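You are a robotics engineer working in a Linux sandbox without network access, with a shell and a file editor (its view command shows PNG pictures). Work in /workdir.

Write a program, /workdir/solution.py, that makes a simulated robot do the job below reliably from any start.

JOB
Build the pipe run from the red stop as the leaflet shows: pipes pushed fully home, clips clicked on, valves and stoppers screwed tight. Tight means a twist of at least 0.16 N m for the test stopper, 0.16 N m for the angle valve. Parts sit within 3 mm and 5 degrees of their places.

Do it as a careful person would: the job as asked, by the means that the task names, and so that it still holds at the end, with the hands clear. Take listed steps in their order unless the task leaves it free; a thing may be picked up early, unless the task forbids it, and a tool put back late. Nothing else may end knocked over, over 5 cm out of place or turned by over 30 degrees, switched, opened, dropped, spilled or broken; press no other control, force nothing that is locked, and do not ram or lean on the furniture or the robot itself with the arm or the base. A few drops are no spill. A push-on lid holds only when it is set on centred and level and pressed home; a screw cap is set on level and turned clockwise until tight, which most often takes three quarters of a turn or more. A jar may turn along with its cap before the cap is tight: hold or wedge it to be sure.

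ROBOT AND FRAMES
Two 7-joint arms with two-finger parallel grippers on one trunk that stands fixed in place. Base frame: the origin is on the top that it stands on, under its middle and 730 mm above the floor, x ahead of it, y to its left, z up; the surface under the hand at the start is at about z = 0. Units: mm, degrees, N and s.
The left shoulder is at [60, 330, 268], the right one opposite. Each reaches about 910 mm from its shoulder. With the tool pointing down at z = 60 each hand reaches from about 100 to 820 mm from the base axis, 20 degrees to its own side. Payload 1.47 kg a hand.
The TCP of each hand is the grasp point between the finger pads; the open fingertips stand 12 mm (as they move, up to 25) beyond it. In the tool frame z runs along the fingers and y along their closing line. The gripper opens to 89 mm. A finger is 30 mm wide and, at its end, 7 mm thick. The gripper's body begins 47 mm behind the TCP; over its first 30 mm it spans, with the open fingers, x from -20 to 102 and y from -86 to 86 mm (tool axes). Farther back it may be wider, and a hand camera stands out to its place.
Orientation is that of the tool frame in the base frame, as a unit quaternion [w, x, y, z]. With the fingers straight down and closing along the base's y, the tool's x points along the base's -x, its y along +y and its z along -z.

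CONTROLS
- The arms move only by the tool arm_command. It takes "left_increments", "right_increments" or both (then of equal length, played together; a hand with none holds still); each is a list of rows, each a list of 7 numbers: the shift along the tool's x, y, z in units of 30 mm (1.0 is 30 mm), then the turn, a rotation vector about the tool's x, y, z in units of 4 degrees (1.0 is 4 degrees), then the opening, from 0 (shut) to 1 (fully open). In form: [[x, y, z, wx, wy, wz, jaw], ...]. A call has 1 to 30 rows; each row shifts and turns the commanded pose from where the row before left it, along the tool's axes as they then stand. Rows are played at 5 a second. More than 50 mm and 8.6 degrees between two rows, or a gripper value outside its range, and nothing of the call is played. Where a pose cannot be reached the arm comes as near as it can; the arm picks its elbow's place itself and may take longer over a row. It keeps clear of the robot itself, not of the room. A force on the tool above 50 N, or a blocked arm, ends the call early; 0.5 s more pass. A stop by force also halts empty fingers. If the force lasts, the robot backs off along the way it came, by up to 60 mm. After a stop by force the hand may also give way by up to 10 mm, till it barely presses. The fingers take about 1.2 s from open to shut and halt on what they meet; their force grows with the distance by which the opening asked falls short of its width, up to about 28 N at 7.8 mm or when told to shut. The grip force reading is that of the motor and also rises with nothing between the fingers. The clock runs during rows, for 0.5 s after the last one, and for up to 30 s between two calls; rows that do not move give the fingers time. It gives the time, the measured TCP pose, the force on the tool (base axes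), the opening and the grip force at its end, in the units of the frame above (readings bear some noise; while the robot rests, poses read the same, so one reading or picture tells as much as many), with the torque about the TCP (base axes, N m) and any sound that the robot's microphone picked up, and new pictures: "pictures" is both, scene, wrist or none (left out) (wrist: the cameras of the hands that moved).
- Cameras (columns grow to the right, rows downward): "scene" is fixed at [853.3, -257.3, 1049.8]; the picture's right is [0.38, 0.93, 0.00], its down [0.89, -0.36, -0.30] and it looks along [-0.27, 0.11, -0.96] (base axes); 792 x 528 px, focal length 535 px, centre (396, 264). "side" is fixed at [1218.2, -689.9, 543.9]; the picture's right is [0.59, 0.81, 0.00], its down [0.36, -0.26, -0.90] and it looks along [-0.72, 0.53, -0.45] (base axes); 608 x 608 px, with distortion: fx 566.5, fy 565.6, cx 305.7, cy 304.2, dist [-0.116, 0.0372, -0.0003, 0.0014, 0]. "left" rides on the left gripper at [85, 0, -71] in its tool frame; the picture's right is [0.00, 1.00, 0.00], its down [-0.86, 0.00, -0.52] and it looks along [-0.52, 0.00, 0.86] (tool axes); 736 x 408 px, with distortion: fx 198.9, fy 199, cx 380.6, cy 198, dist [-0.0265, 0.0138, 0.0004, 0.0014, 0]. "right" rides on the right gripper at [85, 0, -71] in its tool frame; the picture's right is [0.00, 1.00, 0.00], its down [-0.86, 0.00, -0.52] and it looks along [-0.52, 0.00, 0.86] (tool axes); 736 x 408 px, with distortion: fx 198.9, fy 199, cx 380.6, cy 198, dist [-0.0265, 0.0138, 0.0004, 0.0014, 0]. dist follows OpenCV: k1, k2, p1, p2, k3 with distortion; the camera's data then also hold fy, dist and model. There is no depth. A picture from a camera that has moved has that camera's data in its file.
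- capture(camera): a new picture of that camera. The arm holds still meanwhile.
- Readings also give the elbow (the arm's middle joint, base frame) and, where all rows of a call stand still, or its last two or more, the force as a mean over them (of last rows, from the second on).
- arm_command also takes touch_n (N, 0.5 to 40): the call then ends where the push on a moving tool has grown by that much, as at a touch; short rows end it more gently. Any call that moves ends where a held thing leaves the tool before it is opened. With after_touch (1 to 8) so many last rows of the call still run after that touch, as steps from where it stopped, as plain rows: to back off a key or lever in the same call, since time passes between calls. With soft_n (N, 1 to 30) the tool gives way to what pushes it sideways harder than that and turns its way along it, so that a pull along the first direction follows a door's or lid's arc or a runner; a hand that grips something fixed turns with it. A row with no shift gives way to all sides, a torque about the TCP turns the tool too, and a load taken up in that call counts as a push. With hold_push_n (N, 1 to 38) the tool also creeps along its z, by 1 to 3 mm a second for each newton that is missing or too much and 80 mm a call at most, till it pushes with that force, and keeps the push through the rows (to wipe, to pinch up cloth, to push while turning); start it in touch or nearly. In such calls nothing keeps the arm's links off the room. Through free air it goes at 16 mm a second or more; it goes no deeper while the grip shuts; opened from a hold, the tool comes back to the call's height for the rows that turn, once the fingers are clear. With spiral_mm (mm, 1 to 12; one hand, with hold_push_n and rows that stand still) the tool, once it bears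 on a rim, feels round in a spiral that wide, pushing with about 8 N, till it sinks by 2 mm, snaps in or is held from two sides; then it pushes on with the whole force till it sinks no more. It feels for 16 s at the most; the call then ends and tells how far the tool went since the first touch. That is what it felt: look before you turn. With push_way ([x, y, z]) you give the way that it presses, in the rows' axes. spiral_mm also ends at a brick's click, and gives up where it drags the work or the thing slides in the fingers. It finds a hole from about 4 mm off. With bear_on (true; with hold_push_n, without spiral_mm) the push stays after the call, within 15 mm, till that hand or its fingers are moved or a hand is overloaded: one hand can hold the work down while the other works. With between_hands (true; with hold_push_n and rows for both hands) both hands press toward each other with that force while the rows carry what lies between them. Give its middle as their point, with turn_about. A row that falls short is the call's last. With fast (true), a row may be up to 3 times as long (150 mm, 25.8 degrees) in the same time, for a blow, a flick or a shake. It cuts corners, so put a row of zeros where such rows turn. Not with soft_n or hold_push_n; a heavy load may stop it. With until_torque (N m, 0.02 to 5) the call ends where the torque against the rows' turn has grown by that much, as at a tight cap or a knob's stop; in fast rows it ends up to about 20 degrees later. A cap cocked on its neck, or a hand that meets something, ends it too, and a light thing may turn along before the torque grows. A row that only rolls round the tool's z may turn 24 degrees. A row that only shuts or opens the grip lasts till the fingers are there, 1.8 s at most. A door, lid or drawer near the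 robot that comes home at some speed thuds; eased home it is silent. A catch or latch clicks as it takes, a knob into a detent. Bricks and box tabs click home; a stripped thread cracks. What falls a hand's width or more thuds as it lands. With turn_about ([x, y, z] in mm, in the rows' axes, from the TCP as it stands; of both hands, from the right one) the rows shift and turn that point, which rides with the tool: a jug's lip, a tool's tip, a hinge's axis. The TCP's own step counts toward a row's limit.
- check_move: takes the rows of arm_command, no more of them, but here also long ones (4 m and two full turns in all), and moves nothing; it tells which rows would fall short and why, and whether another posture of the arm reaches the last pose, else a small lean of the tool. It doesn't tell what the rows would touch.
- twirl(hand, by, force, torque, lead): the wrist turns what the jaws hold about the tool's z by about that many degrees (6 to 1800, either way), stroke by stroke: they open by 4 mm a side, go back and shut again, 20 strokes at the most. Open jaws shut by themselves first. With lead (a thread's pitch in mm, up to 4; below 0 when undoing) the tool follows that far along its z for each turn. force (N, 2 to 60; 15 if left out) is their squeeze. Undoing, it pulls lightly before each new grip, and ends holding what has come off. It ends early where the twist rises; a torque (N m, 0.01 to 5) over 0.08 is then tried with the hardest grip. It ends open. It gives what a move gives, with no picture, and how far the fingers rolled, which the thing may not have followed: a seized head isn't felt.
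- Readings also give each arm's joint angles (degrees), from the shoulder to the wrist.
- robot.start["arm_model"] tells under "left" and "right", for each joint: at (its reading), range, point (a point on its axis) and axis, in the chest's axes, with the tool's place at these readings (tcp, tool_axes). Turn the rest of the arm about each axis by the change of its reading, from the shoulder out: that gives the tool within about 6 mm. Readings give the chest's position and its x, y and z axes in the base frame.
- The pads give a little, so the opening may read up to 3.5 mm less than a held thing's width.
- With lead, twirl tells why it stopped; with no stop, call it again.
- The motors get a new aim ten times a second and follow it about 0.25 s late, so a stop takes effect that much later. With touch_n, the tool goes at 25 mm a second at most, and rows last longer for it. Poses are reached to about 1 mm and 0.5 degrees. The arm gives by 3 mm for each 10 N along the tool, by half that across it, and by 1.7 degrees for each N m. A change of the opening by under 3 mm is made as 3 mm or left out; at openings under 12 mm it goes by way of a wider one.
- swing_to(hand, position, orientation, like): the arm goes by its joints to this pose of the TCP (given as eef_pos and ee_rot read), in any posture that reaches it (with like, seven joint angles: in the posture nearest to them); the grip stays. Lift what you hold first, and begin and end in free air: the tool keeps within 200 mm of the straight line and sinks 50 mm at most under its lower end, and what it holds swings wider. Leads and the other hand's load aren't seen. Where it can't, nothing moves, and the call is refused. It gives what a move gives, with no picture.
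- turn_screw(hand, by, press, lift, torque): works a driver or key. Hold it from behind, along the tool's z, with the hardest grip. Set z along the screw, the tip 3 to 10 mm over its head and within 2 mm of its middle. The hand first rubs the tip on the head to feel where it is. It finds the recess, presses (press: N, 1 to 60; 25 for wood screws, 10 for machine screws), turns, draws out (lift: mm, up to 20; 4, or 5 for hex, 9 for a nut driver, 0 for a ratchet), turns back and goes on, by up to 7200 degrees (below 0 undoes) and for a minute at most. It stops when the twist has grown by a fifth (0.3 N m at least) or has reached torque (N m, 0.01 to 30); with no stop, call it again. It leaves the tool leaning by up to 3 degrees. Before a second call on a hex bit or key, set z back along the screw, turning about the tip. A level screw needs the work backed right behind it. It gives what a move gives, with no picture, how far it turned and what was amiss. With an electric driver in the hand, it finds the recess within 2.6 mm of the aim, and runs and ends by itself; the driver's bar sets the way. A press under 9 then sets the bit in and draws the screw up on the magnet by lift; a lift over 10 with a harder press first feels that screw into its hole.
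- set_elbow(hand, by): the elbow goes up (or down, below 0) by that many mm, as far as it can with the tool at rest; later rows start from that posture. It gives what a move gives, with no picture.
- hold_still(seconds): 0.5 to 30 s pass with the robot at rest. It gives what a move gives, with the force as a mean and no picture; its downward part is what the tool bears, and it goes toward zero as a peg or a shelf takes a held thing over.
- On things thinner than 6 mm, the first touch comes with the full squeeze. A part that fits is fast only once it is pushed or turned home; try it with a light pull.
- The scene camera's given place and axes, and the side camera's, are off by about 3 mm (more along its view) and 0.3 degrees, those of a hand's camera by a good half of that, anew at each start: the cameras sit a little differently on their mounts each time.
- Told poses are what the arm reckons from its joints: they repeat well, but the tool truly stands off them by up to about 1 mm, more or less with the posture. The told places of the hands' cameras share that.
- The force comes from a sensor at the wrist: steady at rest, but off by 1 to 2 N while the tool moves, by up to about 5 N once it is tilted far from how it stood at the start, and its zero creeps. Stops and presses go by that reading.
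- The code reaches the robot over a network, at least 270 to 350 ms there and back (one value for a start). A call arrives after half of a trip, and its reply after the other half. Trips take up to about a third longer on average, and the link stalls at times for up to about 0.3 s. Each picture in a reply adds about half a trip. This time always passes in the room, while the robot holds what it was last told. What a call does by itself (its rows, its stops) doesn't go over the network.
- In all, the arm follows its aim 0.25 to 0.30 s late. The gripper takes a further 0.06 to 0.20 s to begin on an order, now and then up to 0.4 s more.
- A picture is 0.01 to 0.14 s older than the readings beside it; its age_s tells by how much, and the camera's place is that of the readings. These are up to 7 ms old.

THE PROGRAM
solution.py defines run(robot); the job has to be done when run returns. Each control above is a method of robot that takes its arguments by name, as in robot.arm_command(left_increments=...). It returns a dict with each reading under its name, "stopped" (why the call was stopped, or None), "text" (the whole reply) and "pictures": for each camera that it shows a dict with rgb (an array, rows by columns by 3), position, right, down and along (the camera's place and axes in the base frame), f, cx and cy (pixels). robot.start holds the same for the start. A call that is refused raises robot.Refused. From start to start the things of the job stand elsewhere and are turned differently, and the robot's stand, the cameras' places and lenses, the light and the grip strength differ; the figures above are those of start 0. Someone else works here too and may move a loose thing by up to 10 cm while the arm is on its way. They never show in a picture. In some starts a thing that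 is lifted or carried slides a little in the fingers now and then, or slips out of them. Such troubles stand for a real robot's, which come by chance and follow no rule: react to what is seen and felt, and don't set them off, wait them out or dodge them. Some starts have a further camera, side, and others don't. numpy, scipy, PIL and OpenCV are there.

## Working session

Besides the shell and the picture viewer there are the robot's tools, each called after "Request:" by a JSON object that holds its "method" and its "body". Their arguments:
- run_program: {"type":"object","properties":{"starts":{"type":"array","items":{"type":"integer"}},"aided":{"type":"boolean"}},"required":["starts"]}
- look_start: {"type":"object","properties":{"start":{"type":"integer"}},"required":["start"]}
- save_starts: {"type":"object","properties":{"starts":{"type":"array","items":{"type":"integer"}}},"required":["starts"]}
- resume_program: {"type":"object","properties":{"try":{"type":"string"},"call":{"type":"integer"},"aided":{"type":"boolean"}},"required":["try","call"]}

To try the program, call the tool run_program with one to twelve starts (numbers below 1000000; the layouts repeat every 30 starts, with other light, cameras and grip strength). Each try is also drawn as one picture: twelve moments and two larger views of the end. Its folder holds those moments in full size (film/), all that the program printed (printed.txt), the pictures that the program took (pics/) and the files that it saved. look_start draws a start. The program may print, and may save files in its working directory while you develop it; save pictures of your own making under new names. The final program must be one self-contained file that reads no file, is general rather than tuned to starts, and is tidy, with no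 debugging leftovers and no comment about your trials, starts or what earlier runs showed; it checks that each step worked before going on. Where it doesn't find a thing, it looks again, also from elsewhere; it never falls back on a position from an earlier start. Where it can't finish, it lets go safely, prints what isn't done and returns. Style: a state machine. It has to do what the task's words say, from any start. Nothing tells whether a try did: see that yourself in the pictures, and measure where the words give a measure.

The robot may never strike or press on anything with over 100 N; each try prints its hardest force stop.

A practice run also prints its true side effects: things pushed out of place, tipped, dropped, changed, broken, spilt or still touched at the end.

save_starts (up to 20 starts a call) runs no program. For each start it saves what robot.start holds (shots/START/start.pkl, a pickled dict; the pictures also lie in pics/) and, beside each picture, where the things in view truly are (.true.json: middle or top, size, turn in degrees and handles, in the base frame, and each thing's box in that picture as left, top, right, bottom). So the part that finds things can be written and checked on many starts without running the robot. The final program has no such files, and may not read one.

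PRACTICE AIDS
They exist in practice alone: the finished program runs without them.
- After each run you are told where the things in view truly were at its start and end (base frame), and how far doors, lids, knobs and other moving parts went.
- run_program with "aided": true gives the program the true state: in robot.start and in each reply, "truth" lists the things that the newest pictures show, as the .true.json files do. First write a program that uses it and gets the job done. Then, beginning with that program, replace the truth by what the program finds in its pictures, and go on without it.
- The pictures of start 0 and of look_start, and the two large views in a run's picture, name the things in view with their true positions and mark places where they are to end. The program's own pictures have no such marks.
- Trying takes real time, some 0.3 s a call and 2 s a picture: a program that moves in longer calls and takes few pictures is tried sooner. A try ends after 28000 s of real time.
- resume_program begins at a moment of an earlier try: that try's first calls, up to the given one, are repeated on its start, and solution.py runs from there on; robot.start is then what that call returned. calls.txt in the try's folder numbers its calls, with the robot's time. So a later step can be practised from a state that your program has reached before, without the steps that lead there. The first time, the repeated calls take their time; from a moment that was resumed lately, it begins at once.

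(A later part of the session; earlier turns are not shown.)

```bash
cd /workdir; cat src/j_job.py
```

```text
# ---------------------------------------------------------------------- job

@dataclass(eq=False)
class Station:
    """A step of the leaflet: a part of a kind goes to a place on the rail."""
    name: str
    kind: Kind
    place: np.ndarray
    entry: float = 0.0          # how far beyond its place it is set down, to be pushed toward the red stop
    base: "Station" = None      # what it is pushed or screwed into
    part: Part = None
    upsets: int = 0


def leaflet_steps():
    fittings = [Station(f"{kind.name} {number}", kind, shift(x, 0, RAIL_FLOOR) @ spin(Z, turn), entry)
                for kind, number, x, turn, entry
                in zip((ELBOW, TEE, TEE, ELBOW), (1, 1, 2, 2), STATIONS, (0, 0, 0, 180), (12, 22.5, 22.5, 22.5))]
    steps = fittings[:1]
    for k in range(3):
        steps += [Station(f"pipe {k + 1}", PIPE, shift(STATIONS[k] + 60, 0, PIPE_HEIGHT), 21.5, fittings[k]), fittings[k + 1]]
    steps += [Station(f"clip {k + 1}", CLIP, shift(x, 0, RAIL_FLOOR)) for k, x in enumerate(SEATS)]
    return steps + [Station(f"{kind.name} on {fittings[k].name}", kind, fittings[k].place @ SCREW_SEAT, 0, fittings[k])
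                    for kind, k in ((VALVE, 1), (VALVE, 2), (STOPPER, 0), (STOPPER, 3))]


SCREW_SEAT = shift(z=RING_TOP - THREAD)
VIEWS = np.array([shift(-75, 70), shift(-25, 0), shift(-75, -70)])
END_PLAY = 1.0      # a run that is pushed up hard comes out a little short; the last elbow is eased back by so much
TIGHT = 0.28
MOST_UPSETS = 10
MOST_UPSETS = 4  #DEV

State = Enum("State", "SURVEY FIND PLAN PICK CARRY SET_DOWN DRIVE VERIFY RECOVER END")


class Job:
    """The state machine. Each state is a method that does its step, checks it and returns the next state."""

    def __init__(self, robot):
        readings = dict(robot.start)
        self.robot, self.hands = robot, [Hand(robot, name, readings) for name in ("left", "right")]
        self.world, self.stations, self.random = World(), leaflet_steps(), np.random.default_rng(0)
        self.todo = list(self.stations)
        self.hand = self.hands[0]       # the hand at work
        self.part = None                # the part being worked on
        self.hop = None                 # the carry under way
        self.held = None                # the part's pose in the tool's frame while the hand holds it
        self.taken_at = None            # the tool's pose where it took the part
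        self.hemmed = []                # parts that no grasp can reach as things lie
        self.vain_surveys = 0

    def run(self):
        state = State.SURVEY
        while state is not State.END:
            note(state.name, self.station.name)  #DEV
            try:
                state = getattr(self, state.name.lower())()
            except (Setback, self.robot.Refused) as trouble:
                print(f"{self.station.name}: {trouble}")
                note('SETBACK', trouble)  #DEV
                self.station.upsets += 1
                state = State.RECOVER if self.station.upsets < MOST_UPSETS + 3 else State.END
        print("Not done: " + ", ".join(station.name for station in self.todo) if self.todo else "The pipe run is built.")

    # Helpers

    @property
    def station(self):
        return (self.todo or self.stations[-1:])[0]

    def luck(self, shape):
        """Noise for the choices, which grows with each upset so that a failed way is not simply repeated."""
        return self.random.random(shape) * min(self.station.upsets, 3)

    def goal(self, station):
        """Where a step's part is to end; what goes into a fitting follows that fitting."""
        if station.kind.screws:
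            return station.base.part.pose @ SCREW_SEAT
        return moved(self.world.rail @ station.place, self.along() * (self.creep(station.base) if station.base else 0))

    def creep(self, station):
        """How far a fitted part stands beyond its place, along the rail."""
        return (station.part.pose - self.world.rail @ station.place)[:3, 3] @ self.along()

    def along(self):
        return self.world.rail[:3, 0]

    def planner(self, part):
        mine = part.kind is self.station.kind
        return Planner(self.hands, self.world.terrain(part), self.world.bench, part.kind,
                       self.goal(self.station) if mine else part.pose, self.along() * self.station.entry, self.luck)

    def use(self, hand):
        """Puts a hand to work, with the other one out of its way."""
        for other in self.hands:
            if other is not hand and not other.parked:
                other.park(self.world.terrain())
        self.hand = hand
        return hand

    def view(self, place):
        """Three close pictures of a place from different sides."""
        terrain, options = self.world.terrain(), []
        for hand, turn in product(self.hands, range(-140, 141, 20)):
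            views = placed(spin(Z, bearing(place - hand.shoulder) + turn) @ DOWN, (*place[:2], 88)) @ VIEWS
            rise = max(0, 12 - clearance(terrain, views, hand_points(FULL_GAP, 0)))
            views = shift(z=rise) @ views
            cost = rise / 10 + abs(turn) / 50 + 30 * np.exp(-hand.ease(views).min() / 6) - place[1] * hand.side / 100
            options.append((cost + 2 * hand.parked + self.luck(()), hand, views))
        _, hand, views = min(options, key=lambda option: option[0])
        self.use(hand)
        pictures = []
        for view in views:
            hand.travel(terrain, view)
            pictures.append(hand.look())
        return pictures

    def examine(self, part):
        """Looks closely at a loose part, and at its neighbours if they show. Tells whether it is there."""
        pictures = self.view(part.place)
        self.world.align(pictures, part.place)
        if not self.world.recognise(part, pictures):
            part.kind, part.doubt = None, 2
            return False
        for other in self.world.loose():
            if not other.fresh and other.distance(part.place) < 100 and other in self.world.parts:
                self.world.recognise(other, pictures, thorough=False)
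        return True

    def fingertip_pose(self, hand, terrain, places):
        """The best pose for touching one of the places from above with shut fingers; each place comes with a cost."""
        tools = every([shift(*place[:3]) for place in places], shift(z=fingertip(0)) @ ROUND @ DOWN)
        costs = strain(terrain, hand, shift(z=3) @ tools, np.zeros(len(tools)))[0] + np.repeat(places[:, 3], len(ROUND))
        costs += np.abs(hand.posture(tools)[:, 6]) / 100
        return costs.min(), tools[costs.argmin()]

    def touch(self, hand, terrain, tool):
        """Sets the shut fingers on a top where the tool pose says that it is."""
        hand.grip(0)
        hover = moved(tool, Z * max(15, 12 - clearance(terrain, tool, hand.outline())))
        hand.travel(terrain, hover)
        if abs(hand.lower(tool, beyond=4)) > 3.5:
            raise Setback("the fingertips did not land where they should")

    def engaged(self, pose):
        """Whether a part at this pose is lined up with its place and only needs driving home."""
        station = self.station
        for twin in self.goal(station) @ turns(Z, station.kind.twins):
            error = inv(twin) @ pose
            x, y, z = (pose - twin)[:3, 3] @ self.world.rail[:3, :3]
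            if angle_between(error[:3, 2], Z) < 6 and (station.kind.screws or abs(bearing(error[:3, 0])) < 7):
                if station.entry:
                    return -4 < x < station.entry - 7 and abs(y) < 3 and abs(z) < 2.5
                return np.hypot(x, y) < 2.5 and z < (7.5 if station.kind.screws else 3.5)
        return False

    # States

    def survey(self):
        """Finds the bench and the loose parts, roughly, with the scene camera."""
        world = self.world
        for hand in self.hands:
            hand.park(Terrain([]) if world.bench is None else world.terrain())
        picture = Picture(self.robot.capture(camera="scene")["pictures"]["scene"])
        seen, first = find_bench(picture), world.bench is None
        if first:
            world.bench = placed(spin(Z, bearing(seen[:3, 0])), (*seen[:2, 3], 0))
            world.rail, world.leaflet = world.bench @ RAIL_ON_BENCH, find_leaflet(picture, seen)
            for hand in self.hands if world.leaflet is not None else ():
                hand.hurdle = world.bench @ world.leaflet @ LEAFLET_TOP
            place = apply(world.rail, X * STATIONS[0])
            pictures = self.view(place)
            world.align(pictures, place, spans=range(-12, 13, 6))
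            note('  bench', world.bench[:3, 3].round(1), turn_of(world.bench).round(2), 'rail', world.rail[:3, 3].round(1), turn_of(world.rail).round(2), support(RAIL, world.rail, pictures))  #DEV
            if support(RAIL, world.rail, pictures)[0] < 0.3:
                self.hand.park(world.terrain())
                world.bench = None
                raise Setback("the rail was not found")
        world.parts = [part for part in world.parts if part.kind or part.doubt == 2 and self.vain_surveys < 2]
        for part in world.parts:
            part.fresh = False
        wanted = [station.kind.material for station in self.todo]
        world.add_spots(world.spots(picture, seen), wanted)
        if self.vain_surveys:
            for x in (-300, -100, 100, 300):
                hand = self.use(max(self.hands, key=lambda hand: hand.side * apply(world.bench, X * x)[1]))
                place = apply(world.bench, np.array([x, -30, 260]))
                hand.travel(world.terrain(), placed(spin(Z, bearing(place - hand.shoulder)) @ DOWN, place))
                world.add_spots(world.spots(hand.look(), world.bench), [])
        note('  parts', ' '.join('%s%s(%d %d)' % (p.material[:2], '?' * p.doubt, *p.place[:2]) for p in world.parts if not p.fitted))  #DEV
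        self.hemmed = []
        return State.FIND

    def find(self):
        """Chooses a part for the step and looks closely at it and at what lies near it or its place."""
        kind, goal = self.station.kind, self.goal(self.station)[:3, 3]
        choice = [part for part in self.world.parts if part.material == kind.material and part.kind in (None, kind)
                  and not part.fitted and part.doubt < 2 and part not in self.hemmed]
        if self.hemmed and all(part.doubt for part in choice):
            self.part = self.hemmed[0]
            return State.PLAN
        if not choice:
            self.vain_surveys += 1
            raise Setback(f"no {kind.name} was found")
        self.part = min(choice, key=lambda part: (part is not self.part, part.doubt, part.distance(goal)))
        likely = not self.part.doubt
        if not self.examine(self.part):
            return State.SURVEY if likely else State.FIND
        if self.part.kind is not kind:
            return State.FIND
        for other in self.world.loose():
            if not other.fresh and min(other.distance(self.part.place), other.distance(goal)) < 85 and other in self.world.parts:
                self.examine(other)
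        self.vain_surveys = 0
        return State.PLAN

    def plan(self):
        """Chooses the next carry: for the part itself, or for a neighbour that is in the way."""
        part, goal = self.part, self.goal(self.station)
        if self.engaged(part.pose) and part.kind is CLIP:
            return State.DRIVE
        others = [other for other in self.world.loose() if other is not part and other.kind]
        path = apply(np.array([goal, moved(goal, self.along() * self.station.entry)]), part.kind.shape.points)
        free = Terrain([prism for other in others for prism in other.prisms()]).above(path, 4).min() > 0
        self.hop = self.planner(part).plan(part.pose) if free else None
        if not self.hop and free and part not in self.hemmed:
            self.hemmed.append(part)
            return State.FIND
        near = [(other.distance(place), other, place) for other in others for place in (part.place, goal[:3, 3])[1 - free:]]
        for distance, other, place in sorted(near, key=lambda entry: entry[0]):
            if not self.hop and distance < 110 and (other.fresh or self.examine(other)):
                self.part, self.hop = other, self.planner(other).aside(other.pose, place)
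        if not self.hop:
            raise Setback("no grasp was found")
        note('  hop', self.part.kind.name, self.hop.arm.name, 'cost %.1f final %s width %.0f' % (self.hop.cost, self.hop.final, self.hop.grasp['width']), 'lean %.0f -> %.0f' % tuple(angle_between((p @ self.hop.grasp['pose'])[:3, 2], -Z) for p in (self.part.pose, self.hop.target)), self.hop.grasp['pose'][:3, 3].round(), 'to', self.hop.target[:3, 3].round())  #DEV
        return State.PICK

    def pick(self):
        """Checks from above that the part is still there, and takes it."""
        part, grasp, hand = self.part, self.hop.grasp, self.use(self.hop.arm)
        shape, width, terrain = part.kind.shape, grasp["width"], self.world.terrain()
        tool = part.pose @ grasp["pose"]
        leeway = strain(self.world.terrain(part), hand, tool[None], width[None])[1][0]
        rise = Z * max(15, 12 - clearance(terrain, tool, hand_points(width, (FULL_GAP - width) / 2)))
        hand.travel(terrain, moved(tool, rise))
        pictures = [hand.look()]
        pose = refine(shape, part.pose, pictures, (1.5, 1.5, 0.3, 0, 0, 2), shift(*part.place))
        note('  hover plain %.2f' % (support(shape, pose, pictures)[0] / part.kind.plain), (pose - part.pose)[:3, 3].round(1), 'leeway', leeway, versus(part.kind, pose))  #DEV
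        if support(shape, pose, pictures)[0] < 0.5 * part.kind.plain:
            raise Setback(f"the {part.kind.name} is no longer where it was")
        part.put(pose)
        tool = pose @ grasp["pose"]
        hand.grip(width + 2 * leeway)
        hand.move(moved(tool, rise))
        if hand.lower(tool) > 2.5:
            raise Setback("the fingers met something on the way down")
        held = inv(hand.pose()) @ pose
        held[1, 3] = inv(grasp["pose"])[1, 3]
        hand.grip(0)
        note('  gap', hand.gap(), hand.load().round(1), hand.read('grasp_force'))  #DEV
        if not -5 < hand.gap() - width < 3:
            hand.grip(width + 2 * leeway)
            raise Setback(f"the fingers did not shut on the {part.kind.name} as planned")
        self.held, self.taken_at = held, tool
        return State.DRIVE if self.hop.final and self.engaged(pose) else State.CARRY

    def carry(self):
        """Brings the part over its target and measures both."""
        part, hop, hand = self.part, self.hop, self.hand
        terrain = self.world.terrain(part)
        for _ in range(3):
            tool, load = self.set_in_pose() @ inv(self.held), apply(self.held, part.kind.shape.points)
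            rise = max(12 - clearance(terrain, tool, np.vstack([hand.outline(), load])), 25 - terrain.above(apply(tool, load), 8))
            hand.travel(terrain, moved(tool, Z * rise), load)
            picture = hand.look()
            self.held, slid = self.find_in_hand(picture)
            if not slid:
                break
            if self.taken_at is None:
                hop.target = tool @ self.held
            elif not self.can_set_down(terrain):
                raise Setback(f"the {part.kind.name} slid too far in the fingers")
        picture.cover(part.kind.shape.at(hand.pose() @ self.held))
        bench, goal = self.world.bench, self.goal(self.station)
        self.world.align([picture], hop.target[:3, 3])
        if hop.final and part.kind.screws:
            self.measure(self.station.base.part, [picture])
        before = hop.target  #DEV
        hop.target = self.goal(self.station) @ inv(goal) @ hop.target if hop.final else self.world.bench @ inv(bench) @ hop.target
        note('  target moved', (hop.target - before)[:3, 3].round(1))  #DEV
        return State.SET_DOWN

    def set_in_pose(self):
        return moved(self.hop.target, self.along() * self.station.entry * self.hop.final)

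    def can_set_down(self, terrain):
        tools = shift(z=1.5) @ np.array([self.set_in_pose(), self.hop.target]) @ inv(self.held)
        axial = angle_between(self.held[:3, 2], -Z) < 4 and np.hypot(*self.held[:2, 3]) < 3
        return (np.isfinite(strain(terrain, self.hand, tools, np.full(2, self.hop.grasp["width"]))[0]).all()
                and (axial or not (self.hop.final and self.part.kind.screws)))

    def find_in_hand(self, picture):
        """The held part's pose in the tool's frame, and whether it has slid from where it was."""
        shape, tool = self.part.kind.shape, self.hand.pose()
        pads = tool @ shift(z=fingertip(self.hand.gap()) - 9)
        firm = refine(shape, tool @ self.held, [picture], (0.6, 0.4, 0.6, 0.7, 1, 1), pads)
        starts = [pads @ shift(x, 0, z) @ spin(Y, turn) @ inv(pads) @ firm for x, z, turn in product((-5, 0, 5), (-5, 0, 5), (-15, 0, 15))]
        slid = locate(shape, starts, [picture], (4, 0.4, 4, 0.7, 10, 1), pads)
        (a, evidence), (b, rival) = (support(shape, pose, [picture]) for pose in (firm, slid))
        for tag, pose, sh, ev in ('firm', firm, a, evidence), ('slid', slid, b, rival):  #DEV
            d = inv(pads) @ pose @ inv(tool @ self.held) @ pads  #DEV
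            note('  in hand', tag, 'plain %.2f ev %.0f' % (sh / self.part.kind.plain, ev), d[:3, 3].round(1), turn_of(d).round(1), versus(self.part.kind, pose))  #DEV
        has_slid = rival > 1.25 * evidence + 25
        return inv(tool) @ (slid if has_slid else firm), has_slid

    def measure(self, part, pictures):
        """Follows a fitting that may have crept along the rail."""
        starts = [moved(part.pose, self.along() * x) for x in (0, -2.5, 2.5, 5)]
        part.put(locate(part.kind.shape, starts, pictures, (2, 1, 0.2, 0, 0, 1)))
        note('  measure', part.kind.name, (inv(self.world.rail) @ part.pose)[:3, 3].round(1), versus(part.kind, part.pose))  #DEV

    def set_down(self):
        """Lowers the part by touch, feeling about if it lands too high, and lets go unless it is to be driven home."""
        part, hop, hand = self.part, self.hop, self.hand
        tool = self.set_in_pose() @ inv(self.held)
        hand.move(moved(placed(tool, hand.aim[:3, 3]), (tool - hand.pose())[:3, 3] * (1, 1, 0)))
        height = hand.lower(tool, beyond=4)
        note('  landed %.1f' % height, hand.load().round(1), (hand.pose() - tool)[:2, 3].round(1))  #DEV
        if part.kind.screws and hop.target[2, 2] > 0.9:
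            sunk = THREAD - 3 if hop.final else 3
            if height > sunk:
                stopped = hand.play([], rest=3, hold_push_n=6, spiral_mm=5, push_way=(-hand.pose()[2, :3]).tolist())
                hand.aim, height = hand.pose(), hand.pose()[2, 3] - tool[2, 3]
                note('  spiral %.1f' % height, hand.load().round(1), (hand.pose() - tool)[:2, 3].round(1), stopped)  #DEV
            if height > sunk:
                raise Setback(f"the {part.kind.name} did not find its hole")
        elif hop.final:
            for x, y in ((0, 1.5), (0, -1.5), (1.8, 0), (-1.8, 0), (1.8, 2), (-1.8, -2), (1.8, -2), (-1.8, 2)):
                if height > 3.5:
                    aside = moved(tool, self.world.rail[:3, :3] @ (x, y, 0))
                    hand.nudge(4 * Z)
                    hand.settle(aside[:3, 3] + (height + 4) * Z)
                    height = hand.lower(aside, beyond=4)
                    note('  landed %.1f' % height, (x, y), hand.load().round(1))  #DEV
            if height > 3.5:
                raise Setback(f"the {part.kind.name} did not sink into its place")
        hand.relax()
        part.put(hand.pose() @ self.held)
        if hop.final and part.kind is not CLIP:
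            return State.DRIVE
        self.let_go()
        self.hemmed = []
        return State.DRIVE if hop.final else State.FIND

    def let_go(self):
        hand, part = self.hand, self.part
        part.put(hand.pose() @ self.held)
        leeway = strain(self.world.terrain(part), hand, moved(hand.pose(), Z)[None], self.hop.grasp["width"][None])[1][0]
        self.held, part.fresh = None, False
        hand.grip(hand.gap() + 2 + 2 * leeway)
        hand.withdraw(self.world.terrain())

    def drive(self):
        """Pushes, clicks or screws the part home."""
        kind = self.station.kind
        (self.click_on if kind is CLIP else self.screw_in if kind.screws else self.push_home)()
        return State.VERIFY

    def push_home(self):
        """Slides a fitting up to the run, or presses a pipe into its socket, feeling about if it catches on a rim."""
        hand, along, goal = self.hand, self.along(), self.goal(self.station)
        helper = self.brace() if self.part.kind is PIPE else None
        start = moved(hand.pose(), -1.5 * Z if helper else 0 * Z)
        for y, z in ((0, 0), (1.2, 0), (-1.2, 0), (0, 1.5), (0, -1)):
            hand.move(moved(start, self.world.rail[:3, :3] @ (0, y, z)), step=3)
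            beyond = (hand.pose() @ self.held - goal)[:3, 3] @ along
            touched = hand.feel(-along * (beyond + (22 if helper else 8)), 24 if helper else 6, 1.8)
            note('  pushed from %.1f to %.1f' % (beyond, (hand.pose() @ self.held - goal)[:3, 3] @ along), touched, hand.load().round(1), (y, z))  #DEV
            hand.relax()
            beyond = (hand.pose() @ self.held - goal)[:3, 3] @ along
            if beyond < 9:
                break
        if self.station.place[0, 3] == STATIONS[-1]:
            hand.settle(hand.pose()[:3, 3] + along * END_PLAY)
        self.let_go()
        if helper:
            helper.withdraw(self.world.terrain())
            helper.park(self.world.terrain())

    def brace(self):
        """Holds the board down with the other hand, well away from the working one."""
        helper, terrain = next(hand for hand in self.hands if hand is not self.hand), self.world.terrain()
        places = apply(self.world.bench, grid(both(370), both(140), 35, BOARD_TOP).reshape(-1, 3))
        apart = (places[:, 1] - self.hand.pose()[1, 3]) * helper.side
        places = np.c_[places, np.abs(apart - 380) / 50][apart > 200]
        cost, tool = self.fingertip_pose(helper, terrain, places)
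        if np.isinf(cost):
            raise Setback("no room was found to hold the board down")
        self.touch(helper, terrain, tool)
        helper.play([], rest=5, hold_push_n=28, bear_on=True)
        helper.aim = helper.pose()
        note('  brace', tool[:3, 3].round(), helper.load().round(1))  #DEV
        return helper

    def click_on(self):
        terrain, top = self.world.terrain(), apply(self.goal(self.station), Z * 37)
        options = [(*self.fingertip_pose(hand, terrain, np.array([[*top, hand.parked]])), hand) for hand in self.hands]
        _, tool, hand = min(options, key=lambda option: option[0])
        self.touch(self.use(hand), terrain, tool)
        snaps = hand.snaps  #DEV
        hand.press(38)
        note('  pressed %.1f' % (hand.pose() - tool)[2, 3], hand.load().round(1), 'snaps', hand.snaps - snaps)  #DEV
        hand.withdraw(terrain)

    def screw_in(self):
        hand = self.hand
        hand.press(2)
        for _ in range(4):
            reply = hand.call("twirl", hand=hand.name, by=1500, force=15, torque=TIGHT, lead=1.8)
            note('  twirl', extras(reply), hand.pose()[:3, 3].round(1))  #DEV
            if reply["stopped"]:
                break
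        hand.aim, hand.opening = hand.pose(), hand.gap()
        creep = (hand.pose() - self.world.rail @ self.station.place)[:3, 3] @ self.along()
        note('  creep %.1f' % creep)  #DEV
        self.part.put(self.goal(self.station))
        self.held = None
        hand.withdraw(self.world.terrain())

    def verify(self):
        """Measures the part against its place; one that is not home is taken up again."""
        station, part, world = self.station, self.part, self.world
        shape, place = part.kind.shape, self.goal(station)[:3, 3]
        pictures = self.view(place)
        world.align(pictures, place)
        if station.base:
            self.measure(station.base.part, pictures)
        if part.kind is PIPE:
            for picture in pictures:
                picture.cover(station.base.part.prisms())
        goal = self.goal(station)
        if station.entry:
            starts = [moved(goal, self.along() * x) for x in range(-3, 25, 3)]
        else:
            starts = every([moved(goal, Z * z) for z in (0, 3, 6)], turns(Z, range(0, 360, 30) if part.kind is VALVE else [0]))
        pose = locate(shape, starts, pictures, (3, 3, 3, 3, 3, 5))
        x, y, z = (pose - goal)[:3, 3] @ world.rail[:3, :3]
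        plain = support(shape, pose, pictures)[0] / part.kind.plain
        note('  verify plain %.2f' % plain, np.round((x, y, z), 1), turn_of(inv(goal) @ pose).round(1), versus(part.kind, pose))  #DEV
        if plain < 0.55:
            raise Setback(f"the {part.kind.name} is not at its place")
        part.put(pose)
        if not self.engaged(pose) or x > 1.4 and part.kind is not CLIP or z > 1.5:
            raise Setback(f"the {part.kind.name} is not home")
        station.part, part.fitted, self.part = part, True, None
        if part.kind in (ELBOW, TEE):
            part.put(part.kind.squared(pose))
        self.todo.remove(station)
        self.hemmed = []
        if not self.todo:
            self.hand.park(world.terrain())
        return State.FIND if self.todo else State.END

    def recover(self):
        """Gets the hands free after an upset. A part that is still held goes back to where it was taken."""
        hand, world = self.hand, self.world
        if self.held is not None:
            hand.aim = hand.pose()
            hand.grip(0)
            if hand.gap() < 5:
                self.held = None
            elif self.engaged(hand.pose() @ self.held):
                self.let_go()
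            elif self.taken_at is not None:
                self.hop, self.taken_at = replace(self.hop, target=self.taken_at @ self.held, final=False), None
                return State.CARRY
            else:
                hand.lower(moved(hand.pose(), -150 * Z))
                self.let_go()
        for hand in self.hands:
            if not hand.parked and world.bench is not None:
                hand.withdraw(world.terrain())
                hand.park(world.terrain())
        return State.SURVEY if self.station.upsets < MOST_UPSETS else State.END


def run(robot):
    Job(robot).run()
```

Request:
{"method": "resume_program", "body": {"try": "031_start26", "call": 124, "aided": true}}

```text
start 26: the program crashed; ended at 230 s after 4 calls; force stops 0; side effects: run pipe2 is still touched; picture: runs/035_start26/film.png
truly, at the start (base frame, mm): brass elbow middle [382.0, -111.0, 35.0], turned -12.0 degrees; copper pipe middle [560.0, -55.0, 27.0], turned 90.0 degrees; brass tee middle [635.0, -14.0, 35.0], turned 70.0 degrees; copper pipe middle [560.0, 80.0, 27.0], turned 90.0 degrees; brass tee middle [552.0, 499.0, 30.0], turned 121.0 degrees; copper pipe middle [560.0, 215.0, 27.0], turned 90.0 degrees; brass elbow middle [369.0, 327.0, 35.0], turned -91.0 degrees; pipe clip middle [673.0, 185.0, 20.0], turned -132.0 degrees; pipe clip middle [691.0, 242.0, 20.0], turned -148.0 degrees; pipe clip middle [595.0, 98.0, 20.0], turned -174.0 degrees; test stopper middle [564.0, -298.0, 26.0], turned 127.0 degrees; angle valve middle [451.0, -306.0, 25.0], turned -173.0 degrees; angle valve middle [421.0, 488.0, 19.0], turned 146.0 degrees; test stopper middle [518.0, 397.0, 26.0], turned 46.0 degrees; mounting rail middle [465.0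, 80.0, 23.0], turned 90.0 degrees; pipe run job board middle [535.0, 80.0, 14.0], turned 90.0 degrees
truly, at the end (base frame, mm): brass elbow middle [465.0, -103.0, 39.0], turned 90.0 degrees; copper pipe middle [560.0, -55.0, 27.0], turned 90.0 degrees; brass tee middle [635.0, -14.0, 35.0], turned 70.0 degrees; copper pipe middle [465.0, -27.0, 36.0], turned -90.0 degrees; brass tee middle [552.0, 499.0, 30.0], turned 121.0 degrees; copper pipe middle [560.0, 215.0, 27.0], turned 90.0 degrees; brass elbow middle [369.0, 327.0, 35.0], turned -91.0 degrees; pipe clip middle [673.0, 185.0, 20.0], turned -132.0 degrees; pipe clip middle [691.0, 242.0, 20.0], turned -148.0 degrees; pipe clip middle [604.0, 152.0, 20.0], turned -1.0 degrees; test stopper middle [564.0, -298.0, 26.0], turned 127.0 degrees; angle valve middle [451.0, -306.0, 25.0], turned -173.0 degrees; angle valve middle [421.0, 488.0, 19.0], turned 146.0 degrees; test stopper middle [518.0, 397.0, 26.0], turned 46.0 degrees; mounting rail middle [465.0, 80.0, 23.0], turned 90.0 degrees; pipe run job board middle [535.0, 80.0, 14.0], turned 90.0 degrees
truly, parts that move: kitchen scale tare button slides from 0 (shut) to 2 (open) mm: -0 at the start, -0 to -0 on the way, -0 at the end
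Traceback (most recent call last):
  File "solution.py", line 1596, in run
    r.swing(moved(best, (0, -30, 60))); r.move(moved(best, 20 * Z), rest=1); r.tare()
    ~~~~~~~^^^^^^^^^^^^^^^^^^^^^^^^^^^
  File "solution.py", line 233, in swing
    reply = self.call("swing_to", hand=self.name, position=tool[:3, 3].tolist(), like=posture.tolist(),
  File "solution.py", line 203, in call
    reply = getattr(self.robot, control)(**arguments)
Refused: it found no way there; nothing moved
```

```bash
cd /workdir; cat runs/035_start26/log.txt; cat runs/035_start26/trace.txt; cat runs/035_start26/calls.txt | tail -8 | cut -c1-400
```

```text
  0 [ 0.    0.71 -0.71] [0.   0.71 0.71] [7.51441738] [  35.   12.  -23.  136.   73.   51. -135.] -74.02460321794854
  180 [ 0.    0.71 -0.71] [-0.   -0.71 -0.71] [22.74769561] [ 49.  16. -22. 129.  81.  45.  53.] 27.316017140346833
 left [ 0.00282178 -0.99994699  0.00990272] -132.55780689689666
  like [ 18. -20. -29. 127.  12.  71.  34.] [-2.2  0.6  1.8 -0.2  0.7  0.3 -0.8] [-0.3 -0.8 -0.1] 228.2
  like [ 32.  -8. -25. 129.  40.  59.  48.] [-4.1  0.2  3.9  0.   0.6  0.5 -0.4] [-0.7 -0.4  0.3] 229.8
225.7 r arm_c 1  [ 329.6 -540.2  329.4] F [-0.4 -0.3  0.1] M [ 0.05 -0.07 -0.01] gap 0.0 J [  5 -33 -32 125 -17  84  19] 
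228.2 r swing 0  [ 444.1 -350.1  285.9] F [ 1.1  0.2 -0.3] M [-0.02  0.13  0.05] gap 0.0 J [ 16 -20 -27 127  12  72  33] 
229.8 r swing 0  [ 481.9 -167.7  237.8] F [ 2.   0.3 -0.2] M [-0.01  0.22  0.17] gap 0.0 J [ 28  -7 -21 129  40  59  48] 
120 214.9 s arm_command
121 215.3 s capture
122 217.1 s arm_command
123 220.2 s arm_command
124 223.3 s arm_command
125 225.7 s arm_command
126 228.2 s swing_to
127 229.8 s swing_to
```

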